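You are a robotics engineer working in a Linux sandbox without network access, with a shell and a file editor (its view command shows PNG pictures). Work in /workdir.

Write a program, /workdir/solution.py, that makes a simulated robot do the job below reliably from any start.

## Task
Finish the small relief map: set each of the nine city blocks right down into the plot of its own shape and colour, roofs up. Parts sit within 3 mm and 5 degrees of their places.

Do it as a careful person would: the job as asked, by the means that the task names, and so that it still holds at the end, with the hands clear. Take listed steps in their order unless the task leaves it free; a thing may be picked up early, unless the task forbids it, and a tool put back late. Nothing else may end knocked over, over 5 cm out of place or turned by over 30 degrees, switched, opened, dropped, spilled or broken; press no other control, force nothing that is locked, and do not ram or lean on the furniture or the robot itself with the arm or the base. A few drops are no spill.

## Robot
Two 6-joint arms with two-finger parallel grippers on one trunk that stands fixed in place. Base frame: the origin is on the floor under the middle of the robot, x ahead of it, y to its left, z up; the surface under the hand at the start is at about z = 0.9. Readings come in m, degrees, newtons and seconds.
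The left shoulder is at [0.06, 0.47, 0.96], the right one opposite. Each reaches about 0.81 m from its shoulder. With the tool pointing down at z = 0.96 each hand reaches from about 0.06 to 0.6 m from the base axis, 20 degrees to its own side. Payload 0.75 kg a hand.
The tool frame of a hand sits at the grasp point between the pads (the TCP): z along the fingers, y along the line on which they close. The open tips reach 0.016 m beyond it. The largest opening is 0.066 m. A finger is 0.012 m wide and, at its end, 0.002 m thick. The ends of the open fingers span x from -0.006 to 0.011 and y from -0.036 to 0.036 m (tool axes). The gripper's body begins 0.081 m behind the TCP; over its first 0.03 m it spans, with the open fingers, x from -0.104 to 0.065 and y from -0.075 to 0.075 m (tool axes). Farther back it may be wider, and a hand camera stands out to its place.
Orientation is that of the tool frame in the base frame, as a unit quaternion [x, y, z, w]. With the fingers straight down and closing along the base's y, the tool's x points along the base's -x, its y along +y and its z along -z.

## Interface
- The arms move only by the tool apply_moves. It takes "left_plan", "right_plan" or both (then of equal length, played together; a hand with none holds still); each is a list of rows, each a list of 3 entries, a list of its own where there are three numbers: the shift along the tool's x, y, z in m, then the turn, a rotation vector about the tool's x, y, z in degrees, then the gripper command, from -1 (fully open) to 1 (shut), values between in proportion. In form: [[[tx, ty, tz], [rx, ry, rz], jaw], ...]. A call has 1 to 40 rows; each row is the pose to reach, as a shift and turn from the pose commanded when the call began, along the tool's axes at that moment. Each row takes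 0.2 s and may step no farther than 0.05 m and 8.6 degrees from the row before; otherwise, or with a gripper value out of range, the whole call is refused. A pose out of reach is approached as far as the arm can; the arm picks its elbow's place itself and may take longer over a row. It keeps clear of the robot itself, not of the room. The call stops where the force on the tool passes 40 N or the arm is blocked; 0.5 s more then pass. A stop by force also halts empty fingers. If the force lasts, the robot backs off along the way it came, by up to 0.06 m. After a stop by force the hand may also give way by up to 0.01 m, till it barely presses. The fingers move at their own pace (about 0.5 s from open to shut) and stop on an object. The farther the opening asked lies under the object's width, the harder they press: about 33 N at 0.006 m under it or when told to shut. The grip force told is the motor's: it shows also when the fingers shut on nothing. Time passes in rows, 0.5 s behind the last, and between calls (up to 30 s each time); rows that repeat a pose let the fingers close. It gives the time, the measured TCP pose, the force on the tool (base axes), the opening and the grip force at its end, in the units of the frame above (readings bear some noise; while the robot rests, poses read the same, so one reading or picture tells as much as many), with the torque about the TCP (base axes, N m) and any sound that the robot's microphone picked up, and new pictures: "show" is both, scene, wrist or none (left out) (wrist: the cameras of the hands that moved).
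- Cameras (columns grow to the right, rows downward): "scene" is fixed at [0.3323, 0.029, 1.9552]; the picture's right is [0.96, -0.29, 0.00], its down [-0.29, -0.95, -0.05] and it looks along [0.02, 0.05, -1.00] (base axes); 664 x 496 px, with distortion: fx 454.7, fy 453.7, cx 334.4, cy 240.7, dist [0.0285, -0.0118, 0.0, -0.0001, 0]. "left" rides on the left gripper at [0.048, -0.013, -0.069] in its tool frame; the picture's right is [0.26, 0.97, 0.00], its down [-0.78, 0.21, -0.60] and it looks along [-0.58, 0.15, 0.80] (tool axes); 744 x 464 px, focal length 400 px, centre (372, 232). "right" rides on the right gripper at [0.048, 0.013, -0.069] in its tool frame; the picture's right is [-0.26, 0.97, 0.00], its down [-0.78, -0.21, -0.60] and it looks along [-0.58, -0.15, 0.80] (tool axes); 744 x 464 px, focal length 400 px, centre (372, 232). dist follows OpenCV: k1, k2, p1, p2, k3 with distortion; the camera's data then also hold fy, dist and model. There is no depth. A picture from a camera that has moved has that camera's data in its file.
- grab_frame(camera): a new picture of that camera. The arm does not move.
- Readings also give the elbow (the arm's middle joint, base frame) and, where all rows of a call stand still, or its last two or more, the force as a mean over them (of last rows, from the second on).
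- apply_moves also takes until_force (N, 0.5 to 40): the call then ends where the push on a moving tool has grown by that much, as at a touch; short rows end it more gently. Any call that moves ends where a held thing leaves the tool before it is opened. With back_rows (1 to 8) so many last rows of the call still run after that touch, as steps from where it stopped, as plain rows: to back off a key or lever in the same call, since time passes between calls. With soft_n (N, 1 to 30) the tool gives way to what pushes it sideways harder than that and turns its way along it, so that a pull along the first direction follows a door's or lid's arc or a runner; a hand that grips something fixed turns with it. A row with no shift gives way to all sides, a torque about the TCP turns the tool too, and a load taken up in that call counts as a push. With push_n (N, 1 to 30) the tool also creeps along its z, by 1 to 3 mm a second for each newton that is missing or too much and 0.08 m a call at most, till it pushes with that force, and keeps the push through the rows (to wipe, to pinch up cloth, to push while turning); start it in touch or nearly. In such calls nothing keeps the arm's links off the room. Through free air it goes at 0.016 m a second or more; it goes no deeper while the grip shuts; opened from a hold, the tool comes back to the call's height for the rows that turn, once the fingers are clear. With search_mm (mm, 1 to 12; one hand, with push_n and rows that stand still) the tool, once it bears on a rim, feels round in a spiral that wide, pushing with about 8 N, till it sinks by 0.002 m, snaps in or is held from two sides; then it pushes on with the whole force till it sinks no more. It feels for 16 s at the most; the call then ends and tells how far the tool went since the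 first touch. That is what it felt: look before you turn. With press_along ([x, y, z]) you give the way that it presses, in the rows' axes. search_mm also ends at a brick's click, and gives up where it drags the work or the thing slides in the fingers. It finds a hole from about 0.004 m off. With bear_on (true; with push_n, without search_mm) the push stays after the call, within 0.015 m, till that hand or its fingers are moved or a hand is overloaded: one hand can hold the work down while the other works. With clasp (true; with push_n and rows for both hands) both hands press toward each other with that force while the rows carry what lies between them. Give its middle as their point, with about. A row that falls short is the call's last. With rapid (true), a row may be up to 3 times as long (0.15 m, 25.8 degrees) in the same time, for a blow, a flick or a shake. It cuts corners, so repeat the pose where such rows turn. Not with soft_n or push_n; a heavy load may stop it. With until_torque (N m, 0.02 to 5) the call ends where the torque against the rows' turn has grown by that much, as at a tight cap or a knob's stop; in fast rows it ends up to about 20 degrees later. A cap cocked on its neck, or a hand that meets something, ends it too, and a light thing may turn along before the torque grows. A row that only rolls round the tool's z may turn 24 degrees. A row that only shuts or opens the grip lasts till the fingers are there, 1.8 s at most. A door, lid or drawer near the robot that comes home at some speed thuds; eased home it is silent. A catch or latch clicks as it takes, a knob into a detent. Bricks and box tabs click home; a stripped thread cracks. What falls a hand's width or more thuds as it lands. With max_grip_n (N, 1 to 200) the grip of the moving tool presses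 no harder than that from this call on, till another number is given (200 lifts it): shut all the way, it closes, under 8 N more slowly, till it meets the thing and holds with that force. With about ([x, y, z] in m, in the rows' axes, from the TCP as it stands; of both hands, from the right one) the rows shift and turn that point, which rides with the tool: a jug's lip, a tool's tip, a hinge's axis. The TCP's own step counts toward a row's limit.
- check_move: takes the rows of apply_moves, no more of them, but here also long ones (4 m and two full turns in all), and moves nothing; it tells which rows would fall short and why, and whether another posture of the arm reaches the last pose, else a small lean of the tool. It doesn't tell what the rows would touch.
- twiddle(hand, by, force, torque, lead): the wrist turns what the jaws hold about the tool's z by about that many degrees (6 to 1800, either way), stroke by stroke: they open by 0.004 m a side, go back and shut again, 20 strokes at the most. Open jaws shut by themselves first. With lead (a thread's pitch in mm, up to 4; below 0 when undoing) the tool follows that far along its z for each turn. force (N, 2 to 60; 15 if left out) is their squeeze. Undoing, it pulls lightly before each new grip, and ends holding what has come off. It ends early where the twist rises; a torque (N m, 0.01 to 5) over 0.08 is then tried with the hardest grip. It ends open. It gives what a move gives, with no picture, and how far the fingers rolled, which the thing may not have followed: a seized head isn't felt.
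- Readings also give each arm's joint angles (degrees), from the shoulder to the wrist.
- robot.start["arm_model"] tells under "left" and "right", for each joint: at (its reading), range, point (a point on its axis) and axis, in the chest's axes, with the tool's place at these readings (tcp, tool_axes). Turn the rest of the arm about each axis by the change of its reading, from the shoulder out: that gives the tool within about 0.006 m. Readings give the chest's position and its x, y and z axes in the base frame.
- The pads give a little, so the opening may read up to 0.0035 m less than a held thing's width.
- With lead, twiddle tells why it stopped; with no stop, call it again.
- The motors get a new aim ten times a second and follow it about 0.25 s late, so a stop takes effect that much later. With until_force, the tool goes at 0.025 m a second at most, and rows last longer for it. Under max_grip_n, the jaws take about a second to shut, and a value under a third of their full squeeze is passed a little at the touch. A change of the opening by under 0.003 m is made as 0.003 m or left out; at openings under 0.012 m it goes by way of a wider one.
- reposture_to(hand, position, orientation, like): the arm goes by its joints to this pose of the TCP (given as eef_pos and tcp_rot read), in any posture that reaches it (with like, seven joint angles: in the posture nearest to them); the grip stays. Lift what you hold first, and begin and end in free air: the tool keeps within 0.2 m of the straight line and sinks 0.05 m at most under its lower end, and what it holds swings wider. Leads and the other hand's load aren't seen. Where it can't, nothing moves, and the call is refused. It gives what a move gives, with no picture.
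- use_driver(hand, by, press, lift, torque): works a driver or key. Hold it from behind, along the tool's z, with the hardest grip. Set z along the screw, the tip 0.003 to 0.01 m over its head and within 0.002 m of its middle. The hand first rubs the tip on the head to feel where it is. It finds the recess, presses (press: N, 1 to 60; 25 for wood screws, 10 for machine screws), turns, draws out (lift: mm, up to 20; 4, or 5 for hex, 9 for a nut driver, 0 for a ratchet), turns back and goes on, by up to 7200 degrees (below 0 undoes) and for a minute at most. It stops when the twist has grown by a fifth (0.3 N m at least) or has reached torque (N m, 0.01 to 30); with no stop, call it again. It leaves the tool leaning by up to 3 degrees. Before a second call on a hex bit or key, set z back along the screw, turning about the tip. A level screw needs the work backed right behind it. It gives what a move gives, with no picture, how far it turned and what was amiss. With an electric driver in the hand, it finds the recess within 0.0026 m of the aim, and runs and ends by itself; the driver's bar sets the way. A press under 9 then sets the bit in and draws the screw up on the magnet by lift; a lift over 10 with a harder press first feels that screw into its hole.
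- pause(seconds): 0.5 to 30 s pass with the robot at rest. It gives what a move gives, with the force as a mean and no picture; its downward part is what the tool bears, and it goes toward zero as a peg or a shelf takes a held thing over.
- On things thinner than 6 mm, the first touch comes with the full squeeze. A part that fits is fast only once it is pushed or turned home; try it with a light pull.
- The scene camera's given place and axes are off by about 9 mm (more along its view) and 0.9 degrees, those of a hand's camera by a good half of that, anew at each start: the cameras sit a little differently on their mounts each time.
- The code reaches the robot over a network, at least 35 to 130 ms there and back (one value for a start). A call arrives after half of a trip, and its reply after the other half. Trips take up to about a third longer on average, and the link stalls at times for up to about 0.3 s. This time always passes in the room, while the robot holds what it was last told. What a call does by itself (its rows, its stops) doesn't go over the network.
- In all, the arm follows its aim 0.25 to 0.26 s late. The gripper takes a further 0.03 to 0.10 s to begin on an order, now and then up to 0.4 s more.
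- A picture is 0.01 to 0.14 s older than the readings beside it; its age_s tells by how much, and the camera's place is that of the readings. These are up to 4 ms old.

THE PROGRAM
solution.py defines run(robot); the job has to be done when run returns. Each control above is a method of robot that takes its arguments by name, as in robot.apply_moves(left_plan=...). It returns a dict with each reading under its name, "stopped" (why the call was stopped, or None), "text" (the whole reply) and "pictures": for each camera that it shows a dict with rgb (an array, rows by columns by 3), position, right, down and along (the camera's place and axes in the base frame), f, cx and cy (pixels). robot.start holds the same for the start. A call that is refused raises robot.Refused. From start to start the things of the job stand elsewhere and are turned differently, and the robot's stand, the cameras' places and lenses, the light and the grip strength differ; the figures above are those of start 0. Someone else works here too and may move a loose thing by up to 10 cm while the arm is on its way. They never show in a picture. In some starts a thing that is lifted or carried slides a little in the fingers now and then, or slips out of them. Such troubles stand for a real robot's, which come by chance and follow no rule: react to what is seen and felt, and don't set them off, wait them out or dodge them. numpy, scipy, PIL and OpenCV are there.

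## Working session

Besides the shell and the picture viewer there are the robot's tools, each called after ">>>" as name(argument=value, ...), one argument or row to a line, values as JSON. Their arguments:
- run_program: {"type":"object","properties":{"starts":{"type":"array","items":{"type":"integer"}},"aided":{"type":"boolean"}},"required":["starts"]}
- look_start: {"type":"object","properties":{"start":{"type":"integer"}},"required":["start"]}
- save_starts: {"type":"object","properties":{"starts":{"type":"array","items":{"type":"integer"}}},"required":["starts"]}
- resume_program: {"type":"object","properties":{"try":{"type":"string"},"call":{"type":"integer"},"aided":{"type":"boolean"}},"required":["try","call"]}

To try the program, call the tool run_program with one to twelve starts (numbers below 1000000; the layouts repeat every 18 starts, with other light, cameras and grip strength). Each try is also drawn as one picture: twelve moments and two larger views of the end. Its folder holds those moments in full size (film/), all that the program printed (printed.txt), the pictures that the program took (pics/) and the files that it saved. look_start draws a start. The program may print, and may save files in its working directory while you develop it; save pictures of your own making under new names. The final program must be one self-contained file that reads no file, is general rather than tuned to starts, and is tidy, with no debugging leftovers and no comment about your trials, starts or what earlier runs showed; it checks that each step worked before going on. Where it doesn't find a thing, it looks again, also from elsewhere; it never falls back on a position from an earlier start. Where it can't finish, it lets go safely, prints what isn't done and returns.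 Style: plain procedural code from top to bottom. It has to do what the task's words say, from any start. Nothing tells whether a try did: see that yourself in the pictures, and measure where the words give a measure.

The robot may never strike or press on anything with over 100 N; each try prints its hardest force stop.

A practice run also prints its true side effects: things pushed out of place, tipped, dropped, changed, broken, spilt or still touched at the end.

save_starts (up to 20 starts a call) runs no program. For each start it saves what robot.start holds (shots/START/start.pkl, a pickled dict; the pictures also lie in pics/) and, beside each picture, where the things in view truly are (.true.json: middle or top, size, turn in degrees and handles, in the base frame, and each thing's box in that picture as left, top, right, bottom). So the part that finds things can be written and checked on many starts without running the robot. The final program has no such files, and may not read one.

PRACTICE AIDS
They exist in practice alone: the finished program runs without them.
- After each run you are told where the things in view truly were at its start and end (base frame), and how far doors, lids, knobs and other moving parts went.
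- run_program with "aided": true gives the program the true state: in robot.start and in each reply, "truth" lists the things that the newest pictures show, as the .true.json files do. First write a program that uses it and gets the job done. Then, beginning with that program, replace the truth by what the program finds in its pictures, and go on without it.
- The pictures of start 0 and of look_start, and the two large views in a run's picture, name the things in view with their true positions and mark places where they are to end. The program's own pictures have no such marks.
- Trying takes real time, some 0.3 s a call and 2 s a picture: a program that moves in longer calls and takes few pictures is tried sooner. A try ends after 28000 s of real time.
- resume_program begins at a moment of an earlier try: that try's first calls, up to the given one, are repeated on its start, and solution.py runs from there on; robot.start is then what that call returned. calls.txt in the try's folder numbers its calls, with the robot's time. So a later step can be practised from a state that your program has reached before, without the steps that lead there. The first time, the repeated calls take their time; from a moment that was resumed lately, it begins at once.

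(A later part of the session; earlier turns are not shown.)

View /workdir/dev/mont0.png

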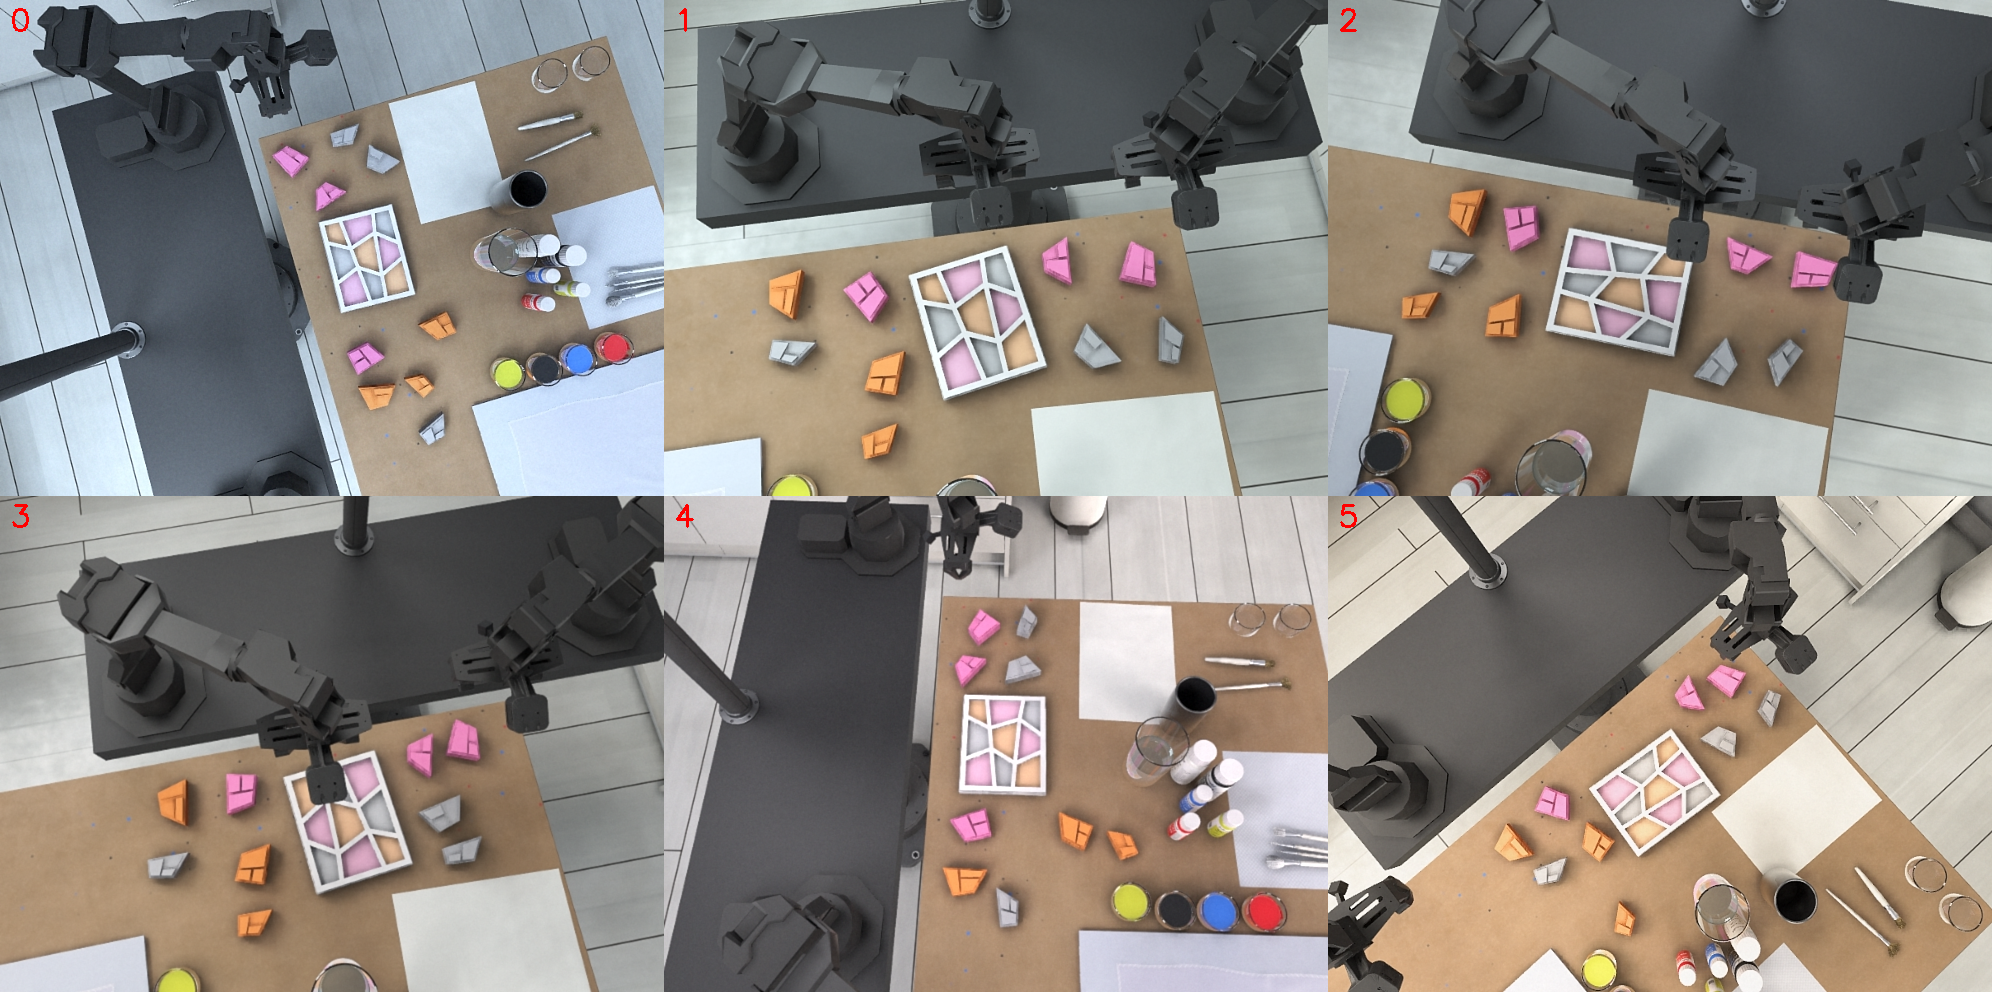

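View /workdir/dev/mont1.png

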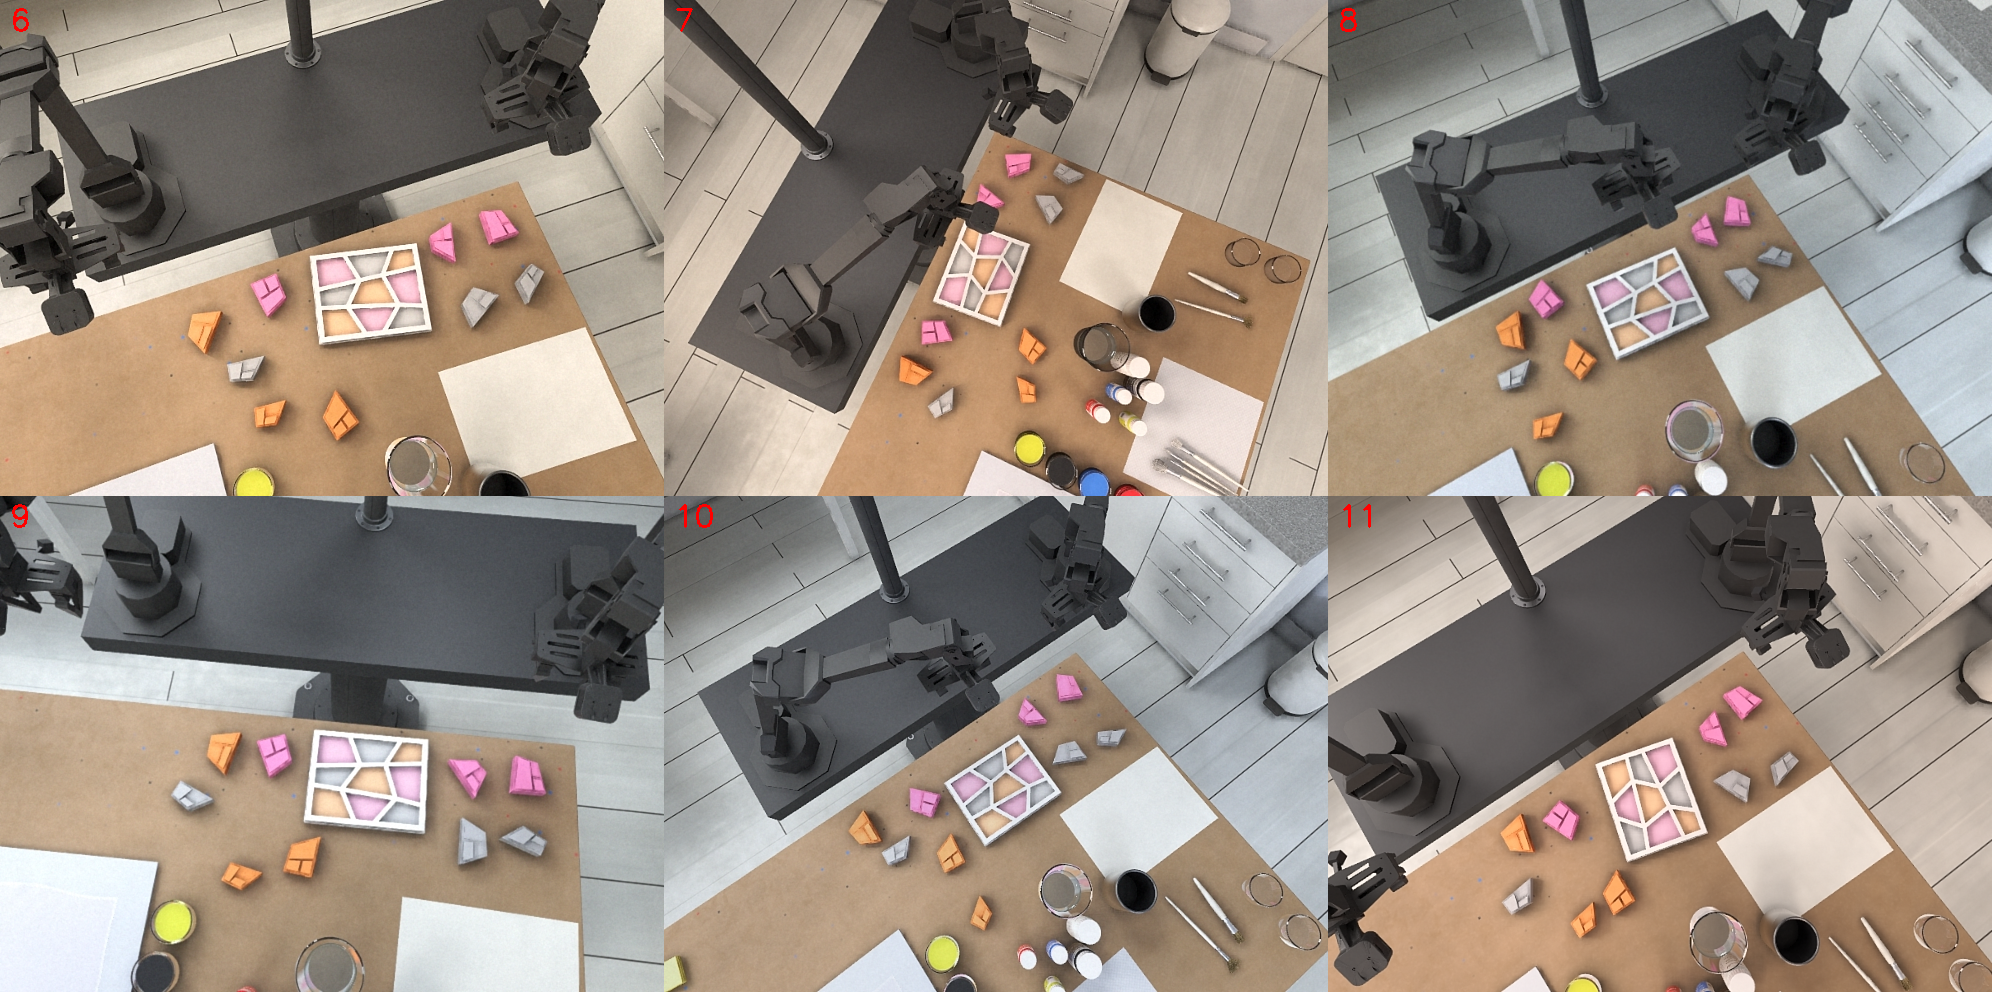

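View /workdir/dev/mont2.png

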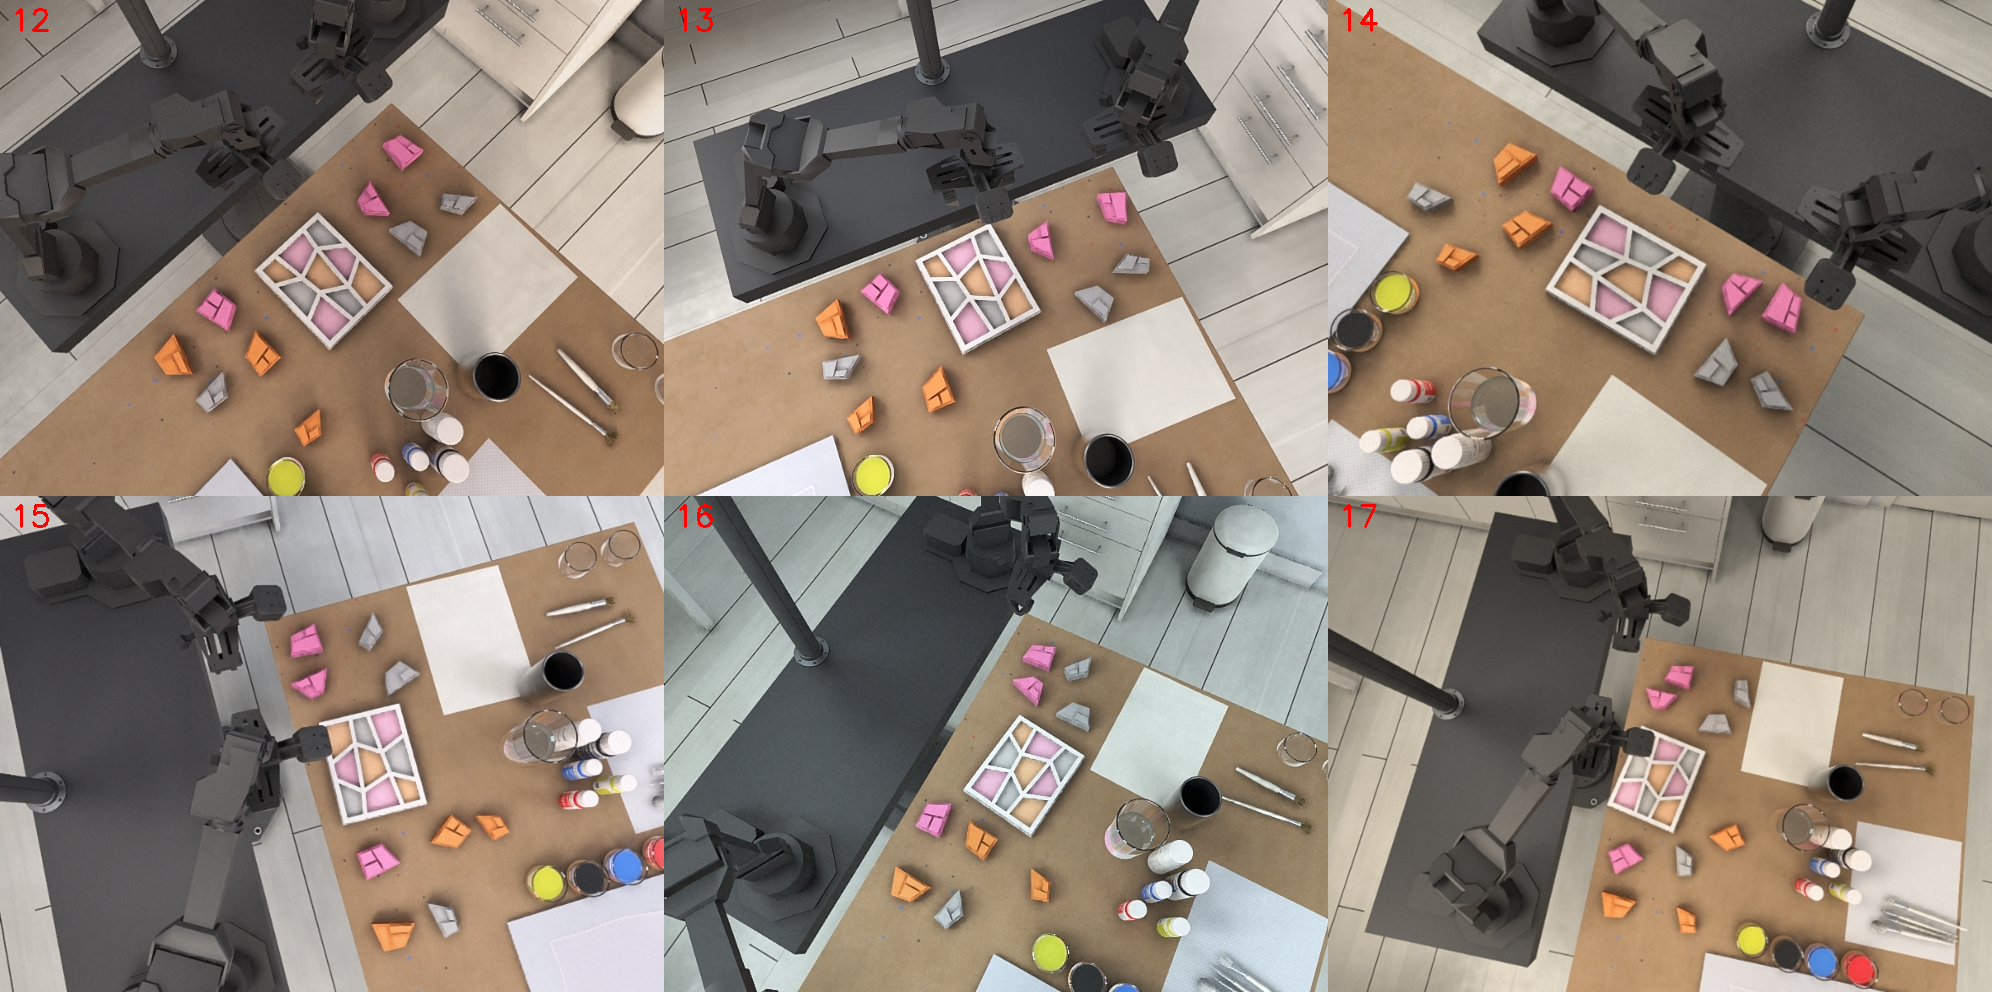

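```bash
cd /workdir
cat > solution.py <<'E'
import pickle
import numpy as np
from scipy.spatial.transform import Rotation as Rot

def pose(r, h):
    T = np.eye(4); T[:3,:3] = Rot.from_quat(r[h+'_tcp_rot']).as_matrix(); T[:3,3] = r[h+'_eef_pos']; return T

def mk(p, yaw, tilt):
    T = np.eye(4)
    T[:3,:3] = Rot.from_euler('z', yaw, degrees=True).as_matrix() @ Rot.from_euler('y', 180-tilt, degrees=True).as_matrix()
    T[:3,3] = p
    return T

def run(robot):
    log = []
    cmd = {h: pose(robot.start, h) for h in ('left','right')}
    def go(h, T, jaw=-1, show='wrist', hold=2):
        D = np.linalg.inv(cmd[h]) @ T
        rv = Rot.from_matrix(D[:3,:3]).as_rotvec(degrees=True)
        n = int(max(np.linalg.norm(D[:3,3])/0.03, np.linalg.norm(rv)/7, 0))+1
        rows = [[(D[:3,3]*k/n).tolist(), (rv*k/n).tolist(), jaw] for k in range(1,n+1)]
        rows += [rows[-1]]*hold
        r = robot.apply_moves(**{h+'_plan': rows}, show=show)
        cmd[h] = T
        E = np.linalg.inv(T) @ pose(r,h)
        print(h, np.round(T[:3,3],3), 'err', np.round((pose(r,h)[:3,3]-T[:3,3])*1000,1), np.round(Rot.from_matrix(E[:3,:3]).as_rotvec(degrees=True),2), r['stopped'], r[h+'_joint angles'], r[h+'_ft_force'])
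        if len(log) < 2: print(r['text'])
        log.append(dict(h=h, cmd=T, r=r, jaw=jaw))
        return r
    tr = robot.start['truth']
    print(tr)
    things = tr if isinstance(tr, list) else tr
    b = [t for t in things if 'board' in t['name']][0]
    c = np.array(b['centre'])
    go('left', mk([0.25,0.45,1.15],0,0), show='none')
    h='right'
    for dx,dy,z,yaw,tilt in [(-0.05,0,1.10,0,-20),(-0.05,0,1.05,0,-20),(-0.03,-0.04,1.02,30,-10),(0,0,1.0,60,0),(0,0,1.0,110,0),(0.0,0,1.05,150,-10),(0.0,0,1.05,190,-25),(0.02,0.03,0.99,190,-20),(0.02,0.03,0.99,120,0),(0,0,1.0,40,0),(0,0,1.0,-30,0),(0,0,1.04,-80,-10),(0,-0.03,0.97,-80,0),(0,-0.03,0.97,0,0)]:
        go(h, mk([c[0]+dx,c[1]+dy,z],yaw,tilt))
    for jaw in (-0.5,0,0.5,1,-1):
        go(h, cmd[h], jaw=jaw, hold=5)
    for t in things:
        if 'block' in t['name'] and t['centre'][1] < c[1] and t['centre'][0]<0.56:
            p = np.array(t['centre'])
            for yaw in (-60,40,140):
                go(h, mk([p[0],p[1],0.975],yaw,0))
    go(h, mk([0.3,-0.45,1.1],0,0), show='both')
    h='left'
    for t in things:
        if 'block' in t['name'] and t['centre'][1] > c[1]:
            p = np.array(t['centre'])
            for yaw in (-140,-40,60):
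                go(h, mk([p[0],p[1],0.975],yaw,0))
    for jaw in (-0.5,0,0.5,1,-1):
        go(h, cmd[h], jaw=jaw, hold=5)
    print(robot.check_move(left_plan=[[[-0.3,0,0],[0,0,0],-1]])['text'])
    pickle.dump(dict(start=robot.start, log=log), open('log.pkl','wb'))
E
```

```text
(no output)
```

>>> run_program(
  starts=[7],
  aided=true,
)

```text
start 7: the program ran to its end; ended at 102 s after 51 calls; force stops 0; side effects: none; picture: runs/003_start7/film.png
truly, at the start (base frame, m): small map board middle [0.368, -0.145, 0.909], turned -86.0 degrees; orange city block middle [0.575, -0.35, 0.912], turned 118.0 degrees; grey city block middle [0.456, 0.08, 0.913], turned -40.0 degrees; pink city block middle [0.331, -0.319, 0.912], turned -155.0 degrees; pink city block middle [0.339, 0.147, 0.912], turned -64.0 degrees; orange city block middle [0.32, -0.425, 0.912], turned 4.0 degrees; grey city block middle [0.465, 0.177, 0.913], turned 171.0 degrees; grey city block middle [0.418, -0.456, 0.912], turned 59.0 degrees; pink city block middle [0.305, 0.03, 0.913], turned 168.0 degrees; orange city block middle [0.541, -0.259, 0.912], turned -18.0 degrees; test sheet middle [0.66, 0.06, 0.9], its own corners [[0.56, 0.212, 0.9], [0.55, -0.085, 0.9], [0.76, -0.092, 0.9], [0.77, 0.204, 0.902]], 100% lying open; water glass middle [0.674, -0.195, 0.98], turned -90.0 degrees
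truly, at the end (base frame, m): small map board middle [0.368, -0.145, 0.909], turned -86.0 degrees; orange city block middle [0.575, -0.35, 0.912], turned 118.0 degrees; grey city block middle [0.456, 0.08, 0.913], turned -40.0 degrees; pink city block middle [0.331, -0.319, 0.912], turned -155.0 degrees; pink city block middle [0.294, 0.172, 0.912], turned -63.0 degrees; orange city block middle [0.32, -0.425, 0.912], turned 4.0 degrees; grey city block middle [0.465, 0.177, 0.913], turned 171.0 degrees; grey city block middle [0.418, -0.456, 0.912], turned 59.0 degrees; pink city block middle [0.305, 0.03, 0.913], turned 168.0 degrees; orange city block middle [0.541, -0.259, 0.912], turned -18.0 degrees; test sheet middle [0.66, 0.06, 0.9], its own corners [[0.56, 0.212, 0.9], [0.55, -0.085, 0.9], [0.76, -0.092, 0.9], [0.77, 0.204, 0.902]], 100% lying open; yellow paint dish middle [0.631, -0.462, 0.918], turned 70.0 degrees; brush pot middle [0.757, -0.082, 0.963], turned -90.0 degrees; water glass middle [0.674, -0.195, 0.98], turned -90.0 degrees; black paint dish middle [0.712, -0.475, 0.918], turned 30.0 degrees
, -174.9] [5.6, 1.7, 1.1]
right [ 0.3  -0.45  1.1 ] err [  78.  -189.7    4.5] [  0.84  -0.12 -63.18] None [-27.9, 0.2, 0.0, 81.3, -0.3, 97.7, -91.2] [-8.0, 4.1, -6.1]
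left [0.456 0.08  0.975] err [ 0.1 -0.6  4.3] [ 0.07  0.15 -0.6 ] None [44.6, 48.1, 0.0, 29.8, -0.1, 102.2, -94.8] [-11.9, 11.2, -3.2]
left [0.456 0.08  0.975] err [-0.1 -0.9 -2.5] [0.01 0.36 0.35] None [44.6, 48.3, 0.0, 30.7, 0.1, 101.5, 4.3] [-0.3, 1.2, -0.7]
left [0.456 0.08  0.975] err [ 0.3 -1.2 -3.1] [-0.45 -0.13  0.51] None [44.6, 48.6, 0.0, 30.3, 0.1, 101.6, 104.1] [-6.9, 6.6, -2.9]
left [0.339 0.147 0.975] err [ 68.7 -37.   -8. ] [ 0.68 -1.11 91.03] None [46.0, 30.9, 0.0, 63.0, 0.1, 87.2, 175.0] [11.9, -10.8, 1.8]
left [0.339 0.147 0.975] err [ 68.6 -37.   -7.9] [  -1.71    0.26 -168.96] None [46.0, 30.8, 0.0, 63.1, 0.1, 87.2, 175.0] [11.6, -11.4, 1.4]
left [0.339 0.147 0.975] err [ 67.8 -37.5  -8.9] [ -0.84  -0.49 -69.07] None [46.0, 30.6, 0.0, 63.7, 0.3, 86.5, 175.1] [11.1, -11.6, 1.3]
left [0.465 0.177 0.975] err [-58.4 -67.7  -8.8] [ 0.23 -1.   90.82] None [46.0, 30.5, 0.0, 63.7, 0.4, 86.5, 175.1] [9.0, -10.3, -0.3]
left [0.465 0.177 0.975] err [-58.3 -67.4  -8.7] [  -1.22    0.62 -169.17] None [45.9, 30.5, 0.0, 63.7, 0.4, 86.6, 175.1] [5.8, -7.5, -0.3]
left [0.465 0.177 0.975] err [-58.1 -67.   -8.6] [ -0.91  -0.38 -69.58] None [45.9, 30.5, 0.0, 63.7, 0.5, 86.6, 175.4] [5.7, -7.5, 0.2]
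left [0.305 0.03  0.975] err [102.7  81.2  -8.4] [ 0.27 -1.12 90.31] None [45.7, 30.5, 0.0, 63.7, 0.5, 86.7, 175.4] [4.7, -7.0, -1.2]
left [0.305 0.03  0.975] err [103.2  83.1  -8.4] [  -1.96    1.62 -170.18] None [45.3, 30.5, 0.0, 63.6, 1.1, 87.0, 175.4] [0.3, -1.0, -2.9]
left [0.305 0.03  0.975] err [103.2  83.   -8.3] [ -1.68  -0.26 -70.2 ] None [45.3, 30.5, 0.0, 63.6, 1.1, 87.0, 175.4] [0.6, -1.3, -3.3]
left [0.305 0.03  0.975] err [104.5  82.1  -8.4] [ -1.44   0.3  -70.3 ] None [45.2, 30.5, 0.0, 63.8, 1.1, 86.4, 175.4] [10.6, -10.3, 2.6]
left [0.305 0.03  0.975] err [104.2  82.1  -8.4] [ -1.55   0.24 -70.3 ] None [45.2, 30.4, 0.0, 63.8, 1.3, 86.4, 175.4] [6.6, -8.2, 0.1]
left [0.305 0.03  0.975] err [104.5  82.5  -8.2] [ -1.67   0.45 -70.3 ] None [45.1, 30.4, 0.0, 63.8, 1.4, 86.4, 175.3] [8.3, -8.6, 0.2]
left [0.305 0.03  0.975] err [104.9  82.7  -7.8] [ -1.5   0.4 -70.3] None [45.1, 30.3, 0.0, 63.9, 1.3, 86.4, 175.2] [7.2, -7.5, 0.5]
left [0.305 0.03  0.975] err [104.3  83.7  -7.4] [ -1.76   0.11 -70.3 ] None [45.1, 30.3, 0.0, 63.8, 1.3, 86.8, 175.2] [-0.9, 0.5, -2.2]
every row is in reach
```

```bash
cd /workdir; ls runs/003_start7 runs/003_start7/pics | head -30; cut -c1-330 runs/003_start7/printed.txt | head -75; head -5 runs/003_start7/calls.txt | cut -c1-300
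```

```text
runs/003_start7:
calls.txt
film
film.png
log.pkl
pics
printed.txt
solution.py

runs/003_start7/pics:
000_left.json
000_left.png
000_right.json
000_right.png
000_scene.json
000_scene.png
002_right.json
002_right.png
003_right.json
003_right.png
005_right.json
005_right.png
006_right.json
006_right.png
007_right.json
007_right.png
009_right.json
009_right.png
010_right.json
010_right.png
[{'name': 'small map board', 'centre': [0.368, -0.145, 0.909], 'size': [0.216, 0.176, 0.019], 'yaw': -86.0, 'tilt': 0, 'foot_top_z': [0.9, 0.919]}, {'name': 'orange city block', 'centre': [0.575, -0.35, 0.912], 'size': [0.058, 0.04, 0.023], 'yaw': 118.0, 'tilt': 0, 'foot_top_z': [0.9, 0.923]}, {'name': 'grey city block', 'centre
left [0.25 0.45 1.15] err [-2.3  0.4  0.2] [ 0.69 -0.23 -0.11] None [5.3, -29.3, 0.0, 100.0, 0.7, 109.2, 5.6] [5.9, -2.6, 5.0]
time_s: 3.0
left_eef_pos: [0.2477, 0.4504, 1.1502]
left_tcp_rot: [-0.001, 1.0, -0.006, 0.002]
left_ft_force: [5.9, -2.6, 5.0]
left_mean force: [4.44, -2.05, 4.81]
left_torque: [0.02, 0.02, 0.07]
left_width: 0.066
left_finger_force: 0.1
left_joint angles: [5.3, -29.3, 0.0, 100.0, 0.7, 109.2, 5.6]
left_elbow: [-0.035, 0.479, 1.251]
right_eef_pos: [0.2691, -0.1049, 1.1097]
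right_tcp_rot: [-0.003, 1.0, -0.009, -0.005]
right_ft_force: [1.1, 0.2, 0.0]
right_mean force: [0.37, 0.27, 0.47]
right_torque: [0.11, 0.02, 0.05]
right_width: 0.066
right_finger_force: 0.0
right_joint angles: [60.2, 14.9, 0.0, 60.7, 0.1, 105.7, 59.8]
right_elbow: [0.1271, -0.353, 1.2349]
left joints allow a turn about the tool's z of: [180.0, -170.0]
chest position: [-0.0, 0.0001, 0.96]
chest axes: [[1.0, 0.0, 0.0], [0.0, 1.0, 0.0], [0.0, 0.0, 1.0]]
right [ 0.318 -0.145  1.1  ] err [ 0.5 -2.   1.1] [-0.36  0.04  0.05] None [44.6, 22.1, 0.0, 53.8, 16.0, 117.5, 50.4] [-10.6, -10.0, -7.5]
time_s: 4.5
left_eef_pos: [0.2476, 0.4504, 1.15]
left_tcp_rot: [-0.001, 1.0, -0.006, 0.001]
left_ft_force: [4.0, -1.9, 4.9]
left_mean force: [4.37, -1.6, 4.77]
left_torque: [0.08, 0.04, 0.05]
left_width: 0.066
left_finger_force: 0.1
left_joint angles: [5.3, -29.4, 0.0, 100.1, 0.7, 109.1, 5.6]
left_elbow: [-0.035, 0.479, 1.251]
right_eef_pos: [0.3185, -0.147, 1.1011]
right_tcp_rot: [0.001, 0.985, 0.003, -0.174]
right_ft_force: [-10.6, -10.0, -7.5]
right_mean force: [-9.96, -9.9, -7.67]
right_torque: [0.0, -0.12, -0.15]
right_width: 0.066
right_finger_force: 0.0
right_joint angles: [44.6, 22.1, 0.0, 53.8, 16.0, 117.5, 50.4]
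right_elbow: [0.1798, -0.3521, 1.2161]
right joints allow a turn about the tool's z of: [120.0, -220.0]
chest position: [-0.0, 0.0001, 0.96]
chest axes: [[1.0, 0.0, 0.0], [0.0, 1.0, 0.0], [0.0, 0.0, 1.0]]
right [ 0.318 -0.145  1.05 ] err [ 3.   1.4 -5.4] [0.17 0.62 0.38] None [44.6, 21.6, 0.0, 65.7, 14.9, 107.3, 47.6] [10.5, 10.7, 4.0]
right [ 0.338 -0.185  1.02 ] err [-0.5  2.4 -4.1] [-0.35  0.6   0.05] None [44.5, 15.1, 0.0, 79.2, 2.9, 96.0, 14.6] [8.1, 10.1, 2.5]
right [ 0.368 -0.145  1.   ] err [ 0.5 -5.   0.8] [-0.48  0.38  0.67] None [45.9, 17.5, 0.0, 77.8, 0.4, 85.1, -13.5] [-8.0, -9.5, -4.3]
right [ 0.368 -0.145  1.   ] err [ 0.9 -1.2  0.8] [ 0.08 -0.48  0.72] None [46.2, 17.6, 0.0, 77.6, 0.4, 84.4, -63.2] [0.4, 0.4, 2.0]
right [ 0.368 -0.145  1.05 ] err [  0.4  -1.9 -10. ] [-0.98 -0.6   0.53] None [50.5, 16.8, 0.0, 71.8, -9.4, 90.8, -99.2] [2.6, 3.6, -1.1]
right [ 0.368 -0.145  1.05 ] err [ 2.1 -0.3 -4.5] [-0.45 -0.56  0.74] None [53.8, 5.5, 0.0, 89.4, -18.3, 68.3, -131.1] [7.2, 9.4, 2.9]
right [ 0.388 -0.115  0.99 ] err [-3.9 -0.3 -1.1] [ 0.08 -0.21  0.23] None [53.1, 14.8, 0.0, 86.4, -14.8, 64.7, -132.1] [-7.5, -7.5, -2.4]
right [ 0.388 -0.115  0.99 ] err [-2.8  0.9  0. ] [-0.06 -0.1  -0.67] None [47.5, 25.4, 0.0, 67.5, 0.1, 87.1, -73.2] [-9.0, -9.5, -4.2]
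right [ 0.368 -0.145  1.   ] err [ 0.3  1.7 -5.8] [-0.13  0.69 -0.24] None [46.6, 18.9, 0.0, 77.0, 0.2, 84.8, 6.2] [10.2, 10.3, 2.5]
right [ 0.368 -0.145  1.   ] err [-0.1  1.3 -5.7] [ 0.7   0.41 -0.2 ] None [46.5, 18.8, 0.0, 77.1, 0.3, 84.9, 76.3] [3.1, 2.3, -0.6]
right [ 0.368 -0.145  1.04 ] err [ 1.2  1.5 -5.3] [ 0.96  0.02 -0.51] None [42.6, 14.5, 0.0, 76.3, 9.0, 84.6, 121.5] [9.1, 8.6, 3.0]
right [ 0.368 -0.175  0.97 ] err [ 1.2 -1.5  2.2] [0.02 0.73 0.02] None [43.2, 14.3, 0.0, 88.0, 0.6, 77.3, 123.0] [2.0, -0.1, 0.9]
right [ 0.368 -0.175  0.97 ] err [0.7 0.2 1.2] [-0.57 -0.11  0.46] None [43.5, 14.4, 0.0, 88.0, 0.4, 77.1, 43.8] [1.4, 1.6, 0.6]
right [ 0.368 -0.175  0.97 ] err [ 1.  -0.3  1.1] [-0.46 -0.23  0.34] None [43.5, 14.4, 0.0, 88.0, 0.2, 77.1, 43.8] [0.6, 0.3, 1.5]
right [ 0.368 -0.175  0.97 ] err [ 0.4 -0.5  0.6] [-0.46 -0.11  0.34] None [43.6, 14.4, 0.0, 88.1, 0.3, 77.1, 43.8] [5.1, 3.5, 3.0]
right [ 0.368 -0.175  0.97 ] err [ 0.2 -0.4  0.5] [-0.46 -0.11  0.34] None [43.6, 14.4, 0.0, 88.2, 0.3, 77.1, 43.7] [0.3, 0.9, 0.1]
right [ 0.368 -0.175  0.97 ] err [-0.1 -0.4  0.4] [-0.46  0.    0.34] None [43.6, 14.4, 0.0, 88.2, 0.4, 77.1, 43.7] [1.3, 2.6, 1.2]
right [ 0.368 -0.175  0.97 ] err [-0.5 -0.1  0.1] [-0.46  0.11  0.11] None [43.6, 14.4, 0.0, 88.2, 0.5, 77.1, 43.5] [2.3, 1.7, -0.4]
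right [ 0.331 -0.319  0.975] err [ 0.4  3.  -1.1] [-0.01  0.67 -0.67] None [29.2, -6.3, 0.0, 114.0, 0.7, 72.4, 88.2] [7.9, 4.1, 1.2]
right [ 0.331 -0.319  0.975] err [-1.4  1.3 -1.5] [-0.7   0.23  0.38] None [29.1, -6.5, 0.0, 114.3, 0.7, 72.6, -10.8] [-2.0, -0.2, -1.4]
right [ 0.331 -0.319  0.975] err [-0.4  1.5 -2.2] [ 0.27 -0.59  0.35] None [29.0, -6.5, 0.0, 114.4, 0.7, 72.0, -110.9] [7.2, 4.4, 1.4]
right [ 0.32  -0.425  0.975] err [ 7.3 71.3 -1.7] [  0.67   0.37 102.28] None [23.1, -9.9, 0.0, 118.0, 0.7, 72.1, -174.9] [6.9, 4.8, 1.4]
right [ 0.32  -0.425  0.975] err [ 7.  70.2 -1.5] [   0.47   -0.34 -157.94] None [23.1, -10.3, 0.0, 118.3, 0.3, 71.8, -174.9] [7.1, 3.6, 1.6]
right [ 0.32  -0.425  0.975] err [ 6.9 70.7 -1.6] [  0.42   0.1  -57.94] None [23.3, -10.3, 0.0, 118.3, 0.3, 71.7, -174.9] [4.8, 2.6, 1.6]
right [ 0.418 -0.456  0.975] err [-92.  103.9  -1.7] [ -0.23   0.13 101.11] None [24.0, -10.3, 0.0, 118.3, -0.1, 71.7, -174.9] [5.1, 2.6, 0.6]
right [ 0.418 -0.456  0.975] err [-92.7 105.5  -1.6] [   0.29    0.62 -159.45] None [24.5, -10.4, 0.0, 118.4, -0.4, 71.7, -174.9] [5.3, 1.9, 1.3]
right [ 0.418 -0.456  0.975] err [-93.5 106.5  -1.6] [ -0.63   0.74 -60.15] None [25.0, -10.4, 0.0, 118.4, -0.8, 71.7, -174.9] [5.1, 2.1, 1.6]
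right [ 0.541 -0.259  0.975] err [-217.3  -88.8   -1.8] [-0.84 -0.42 99.49] None [25.4, -10.4, 0.0, 118.4, -0.9, 71.7, -174.9] [5.4, 2.7, 1.6]
1 3.0 s apply_moves
2 4.5 s apply_moves
3 5.9 s apply_moves
4 7.9 s apply_moves
5 9.8 s apply_moves
```

View /workdir/runs/003_start7/film.png

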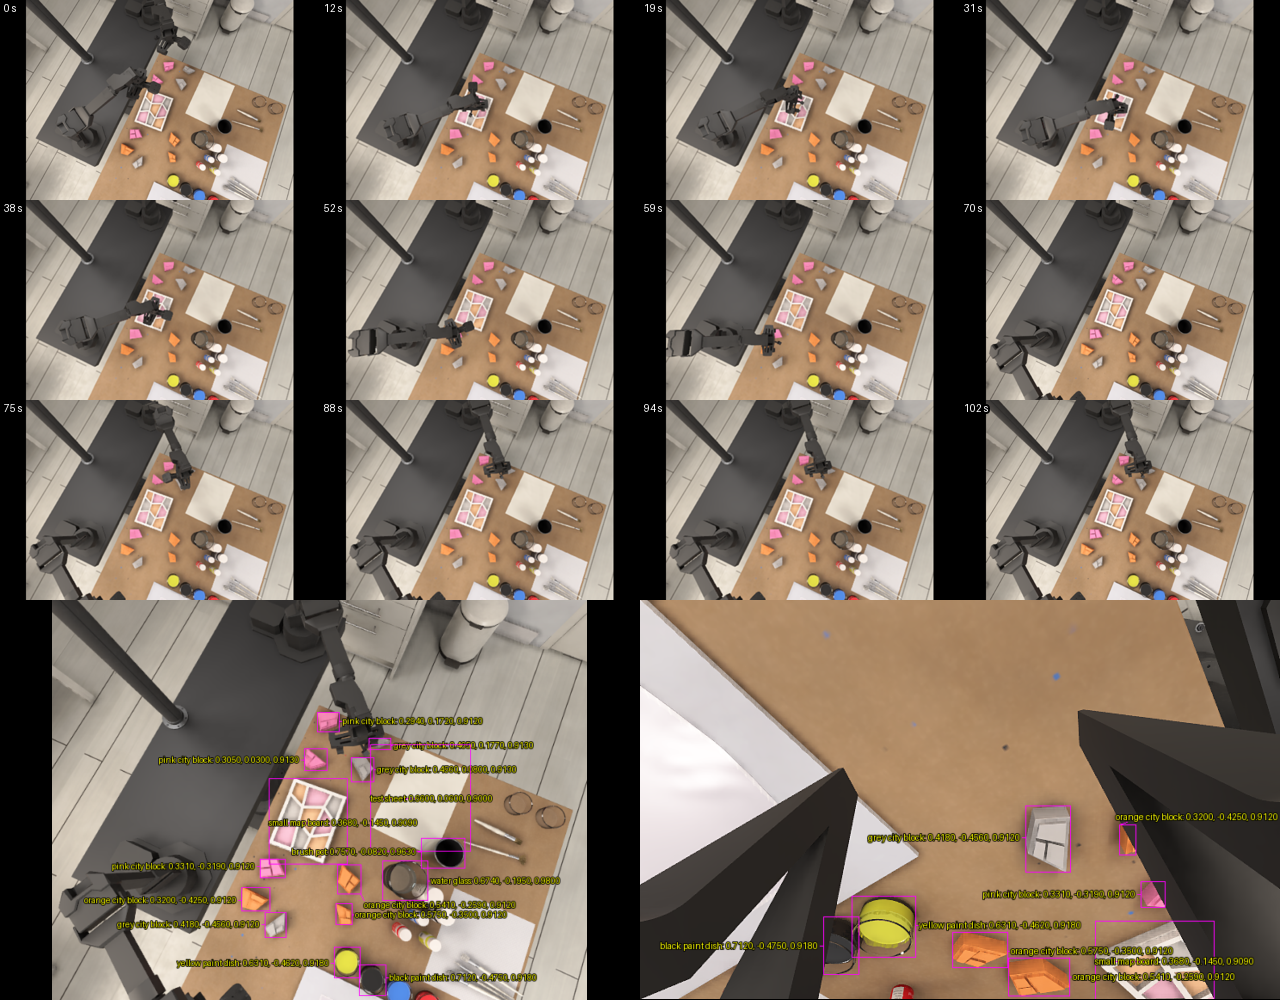

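```bash
cd /workdir; cat > dev/ml.py <<'E'
import sys, pickle, numpy as np, cv2
def mont(ims, path, cols=3, scale=1.0):
    ims=[cv2.resize(i,None,fx=scale,fy=scale,interpolation=cv2.INTER_AREA if scale<1 else cv2.INTER_CUBIC) for i in ims]
    H=max(i.shape[0] for i in ims); W=max(i.shape[1] for i in ims)
    rows=(len(ims)+cols-1)//cols
    out=np.zeros((rows*H,cols*W,3),np.uint8)
    for k,i in enumerate(ims):
        out[k//cols*H:k//cols*H+i.shape[0],k%cols*W:k%cols*W+i.shape[1]]=i
    cv2.imwrite(path,out)
if __name__=='__main__':
    L=pickle.load(open(sys.argv[1]+'/log.pkl','rb'))['log']
    ims=[]
    for k in map(int,sys.argv[2].split(',')):
        e=L[k]; im=e['r']['pictures'][e['h']]['rgb'][:,:,::-1].copy()
        cv2.putText(im,str(k),(10,450),0,1,(0,0,255),2); ims.append(im)
    mont(ims,'dev/m.png',int(sys.argv[3]),float(sys.argv[4]))
E
python3 dev/ml.py runs/003_start7 2,7,8,13,14,20 2 1.0; python3 -c "
import pickle
L=pickle.load(open('runs/003_start7/log.pkl','rb'))['log']
print(L[23]['r']['text'][:1500]); print(L[23]['r'].keys())"
```

```text
time_s: 58.7
left_eef_pos: [0.2464, 0.4509, 1.1492]
left_tcp_rot: [-0.002, 1.0, -0.007, 0.001]
left_ft_force: [0.5, -0.2, 0.6]
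left_torque: [0.02, 0.03, 0.06]
left_width: 0.066
left_finger_force: 0.1
left_joint angles: [5.1, -29.6, 0.0, 100.4, 0.8, 109.1, 5.5]
left_elbow: [-0.036, 0.4791, 1.2501]
right_eef_pos: [0.3273, -0.3537, 0.9733]
right_tcp_rot: [0.988, 0.154, -0.003, -0.005]
right_ft_force: [6.9, 4.8, 1.4]
right_torque: [-0.05, -0.03, -0.13]
right_width: 0.0657
right_finger_force: 0.1
right_joint angles: [23.1, -9.9, 0.0, 118.0, 0.7, 72.1, -174.9]
right_elbow: [0.066, -0.467, 1.266]
right hand out of reach, approached as far as the arm can: row 9 (row 9: joint 6 at its end (1 is at the shoulder); short by 0.004 m and 5.0 degrees)
right joints allow a turn about the tool's z of: [350.0, 0.0]
chest position: [-0.0, 0.0001, 0.96]
chest axes: [[1.0, 0.0, 0.0], [0.0, 1.0, 0.0], [0.0, 0.0, 1.0]]
dict_keys(['stopped', 'text', 'time_s', 'left_eef_pos', 'left_tcp_rot', 'left_ft_force', 'left_torque', 'left_width', 'left_finger_force', 'left_joint angles', 'left_elbow', 'right_eef_pos', 'right_tcp_rot', 'right_ft_force', 'right_torque', 'right_width', 'right_finger_force', 'right_joint angles', 'right_elbow', 'right hand out of reach, approached as far as the arm can', "right joints allow a turn about the tool's z of", 'chest position', 'chest axes', 'truth', 'pictures'])
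```

View /workdir/dev/m.png

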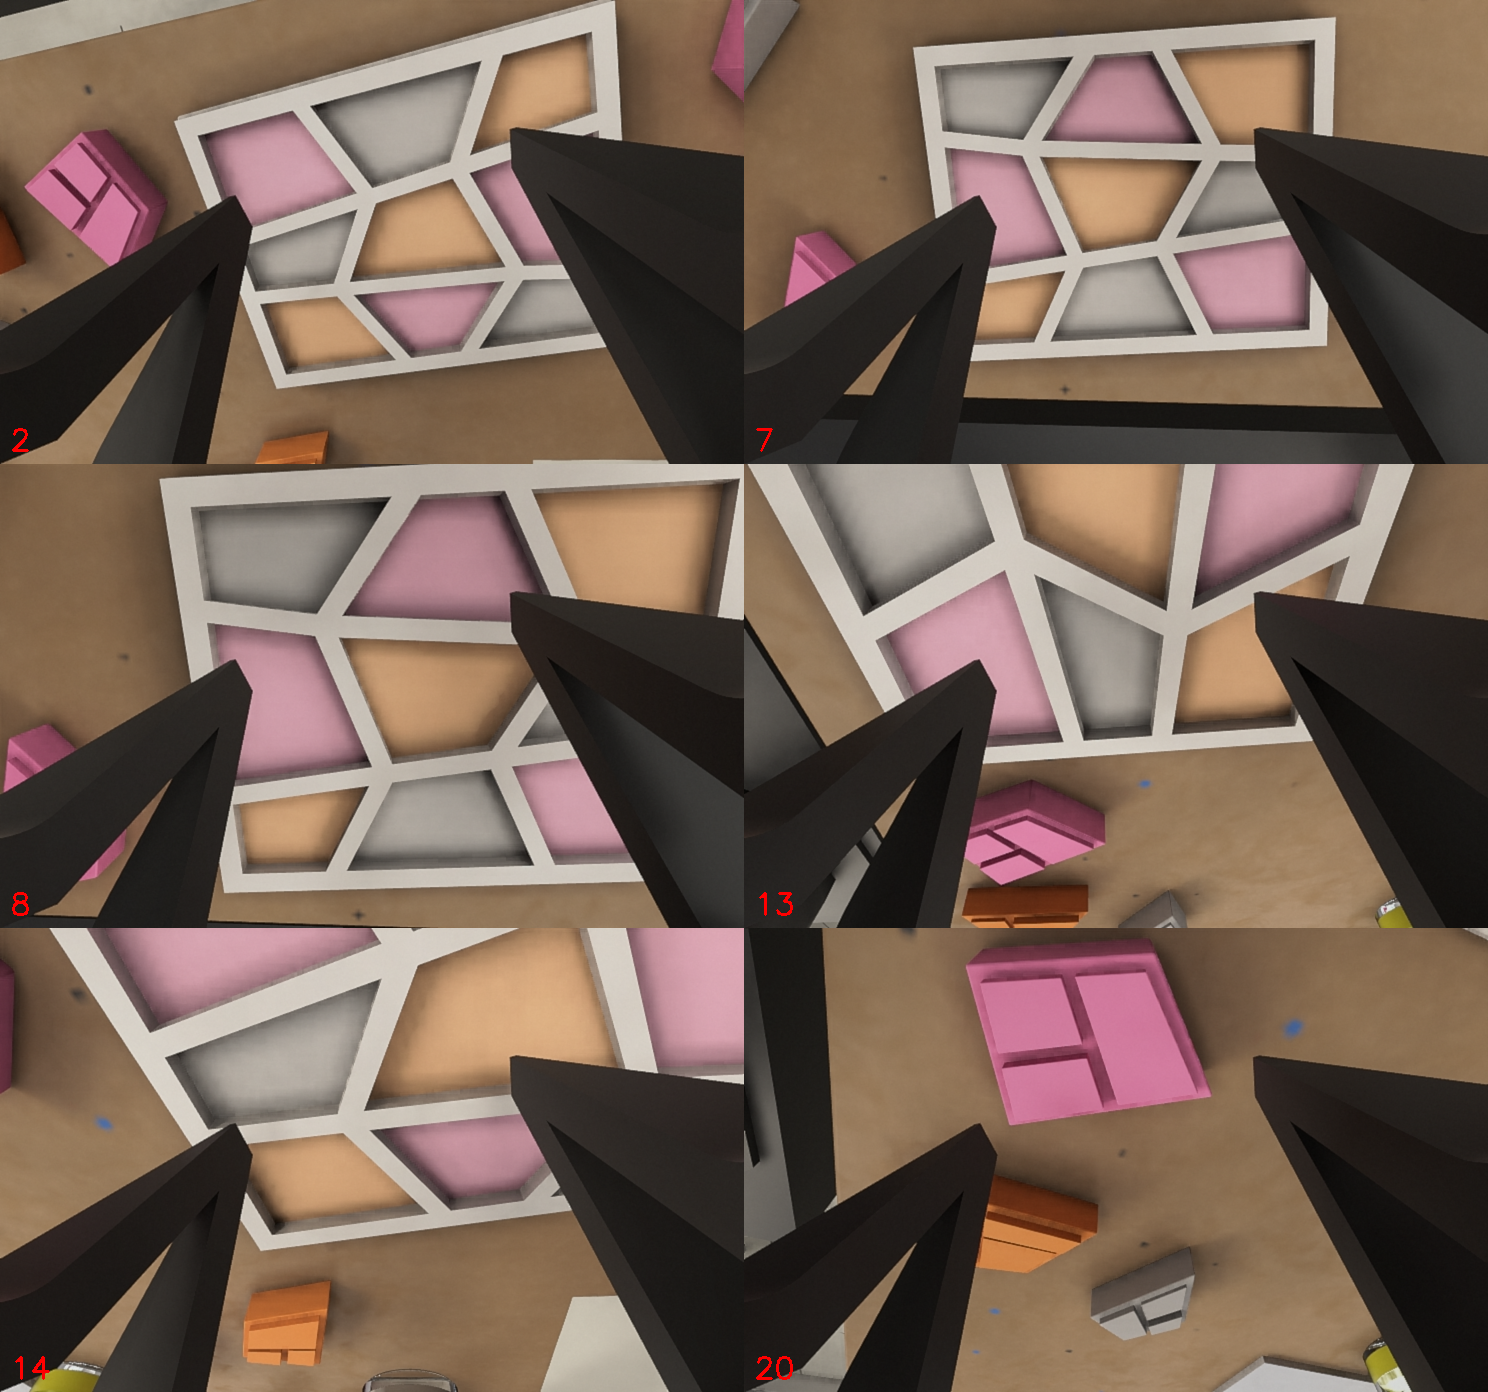

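```bash
cd /workdir; cat > dev/rect.py <<'E'
import pickle, numpy as np, cv2
L=pickle.load(open('runs/003_start7/log.pkl','rb'))['log']
def cam(p):
    R=np.array([p['right'],p['down'],p['along']]); return R,np.array(p['position'])
outs=[]
for k in (7,2):
    p=L[k]['r']['pictures']['right']; R,c=cam(p)
    a=np.radians(-86); Rb=np.array([[np.cos(a),-np.sin(a),0],[np.sin(a),np.cos(a),0],[0,0,1]])
    s=4000
    X,Y=np.meshgrid((np.arange(1000)-500)/s,-(np.arange(800)-400)/s)
    P=np.stack([X,Y,0*X],-1)@Rb.T+[0.368,-0.145,0.919]
    Q=(P-c)@R.T
    u=(Q[...,0]/Q[...,2]*p['f']+p['cx']).astype(np.float32); v=(Q[...,1]/Q[...,2]*p['f']+p['cy']).astype(np.float32)
    im=cv2.remap(p['rgb'][:,:,::-1],u,v,cv2.INTER_CUBIC)
    cv2.rectangle(im,(500-432,400-352),(500+432,400+352),(0,0,255),1)
    outs.append(im)
cv2.imwrite('dev/m.png',np.hstack(outs))
E
python3 dev/rect.py
```

```text
(no output)
```

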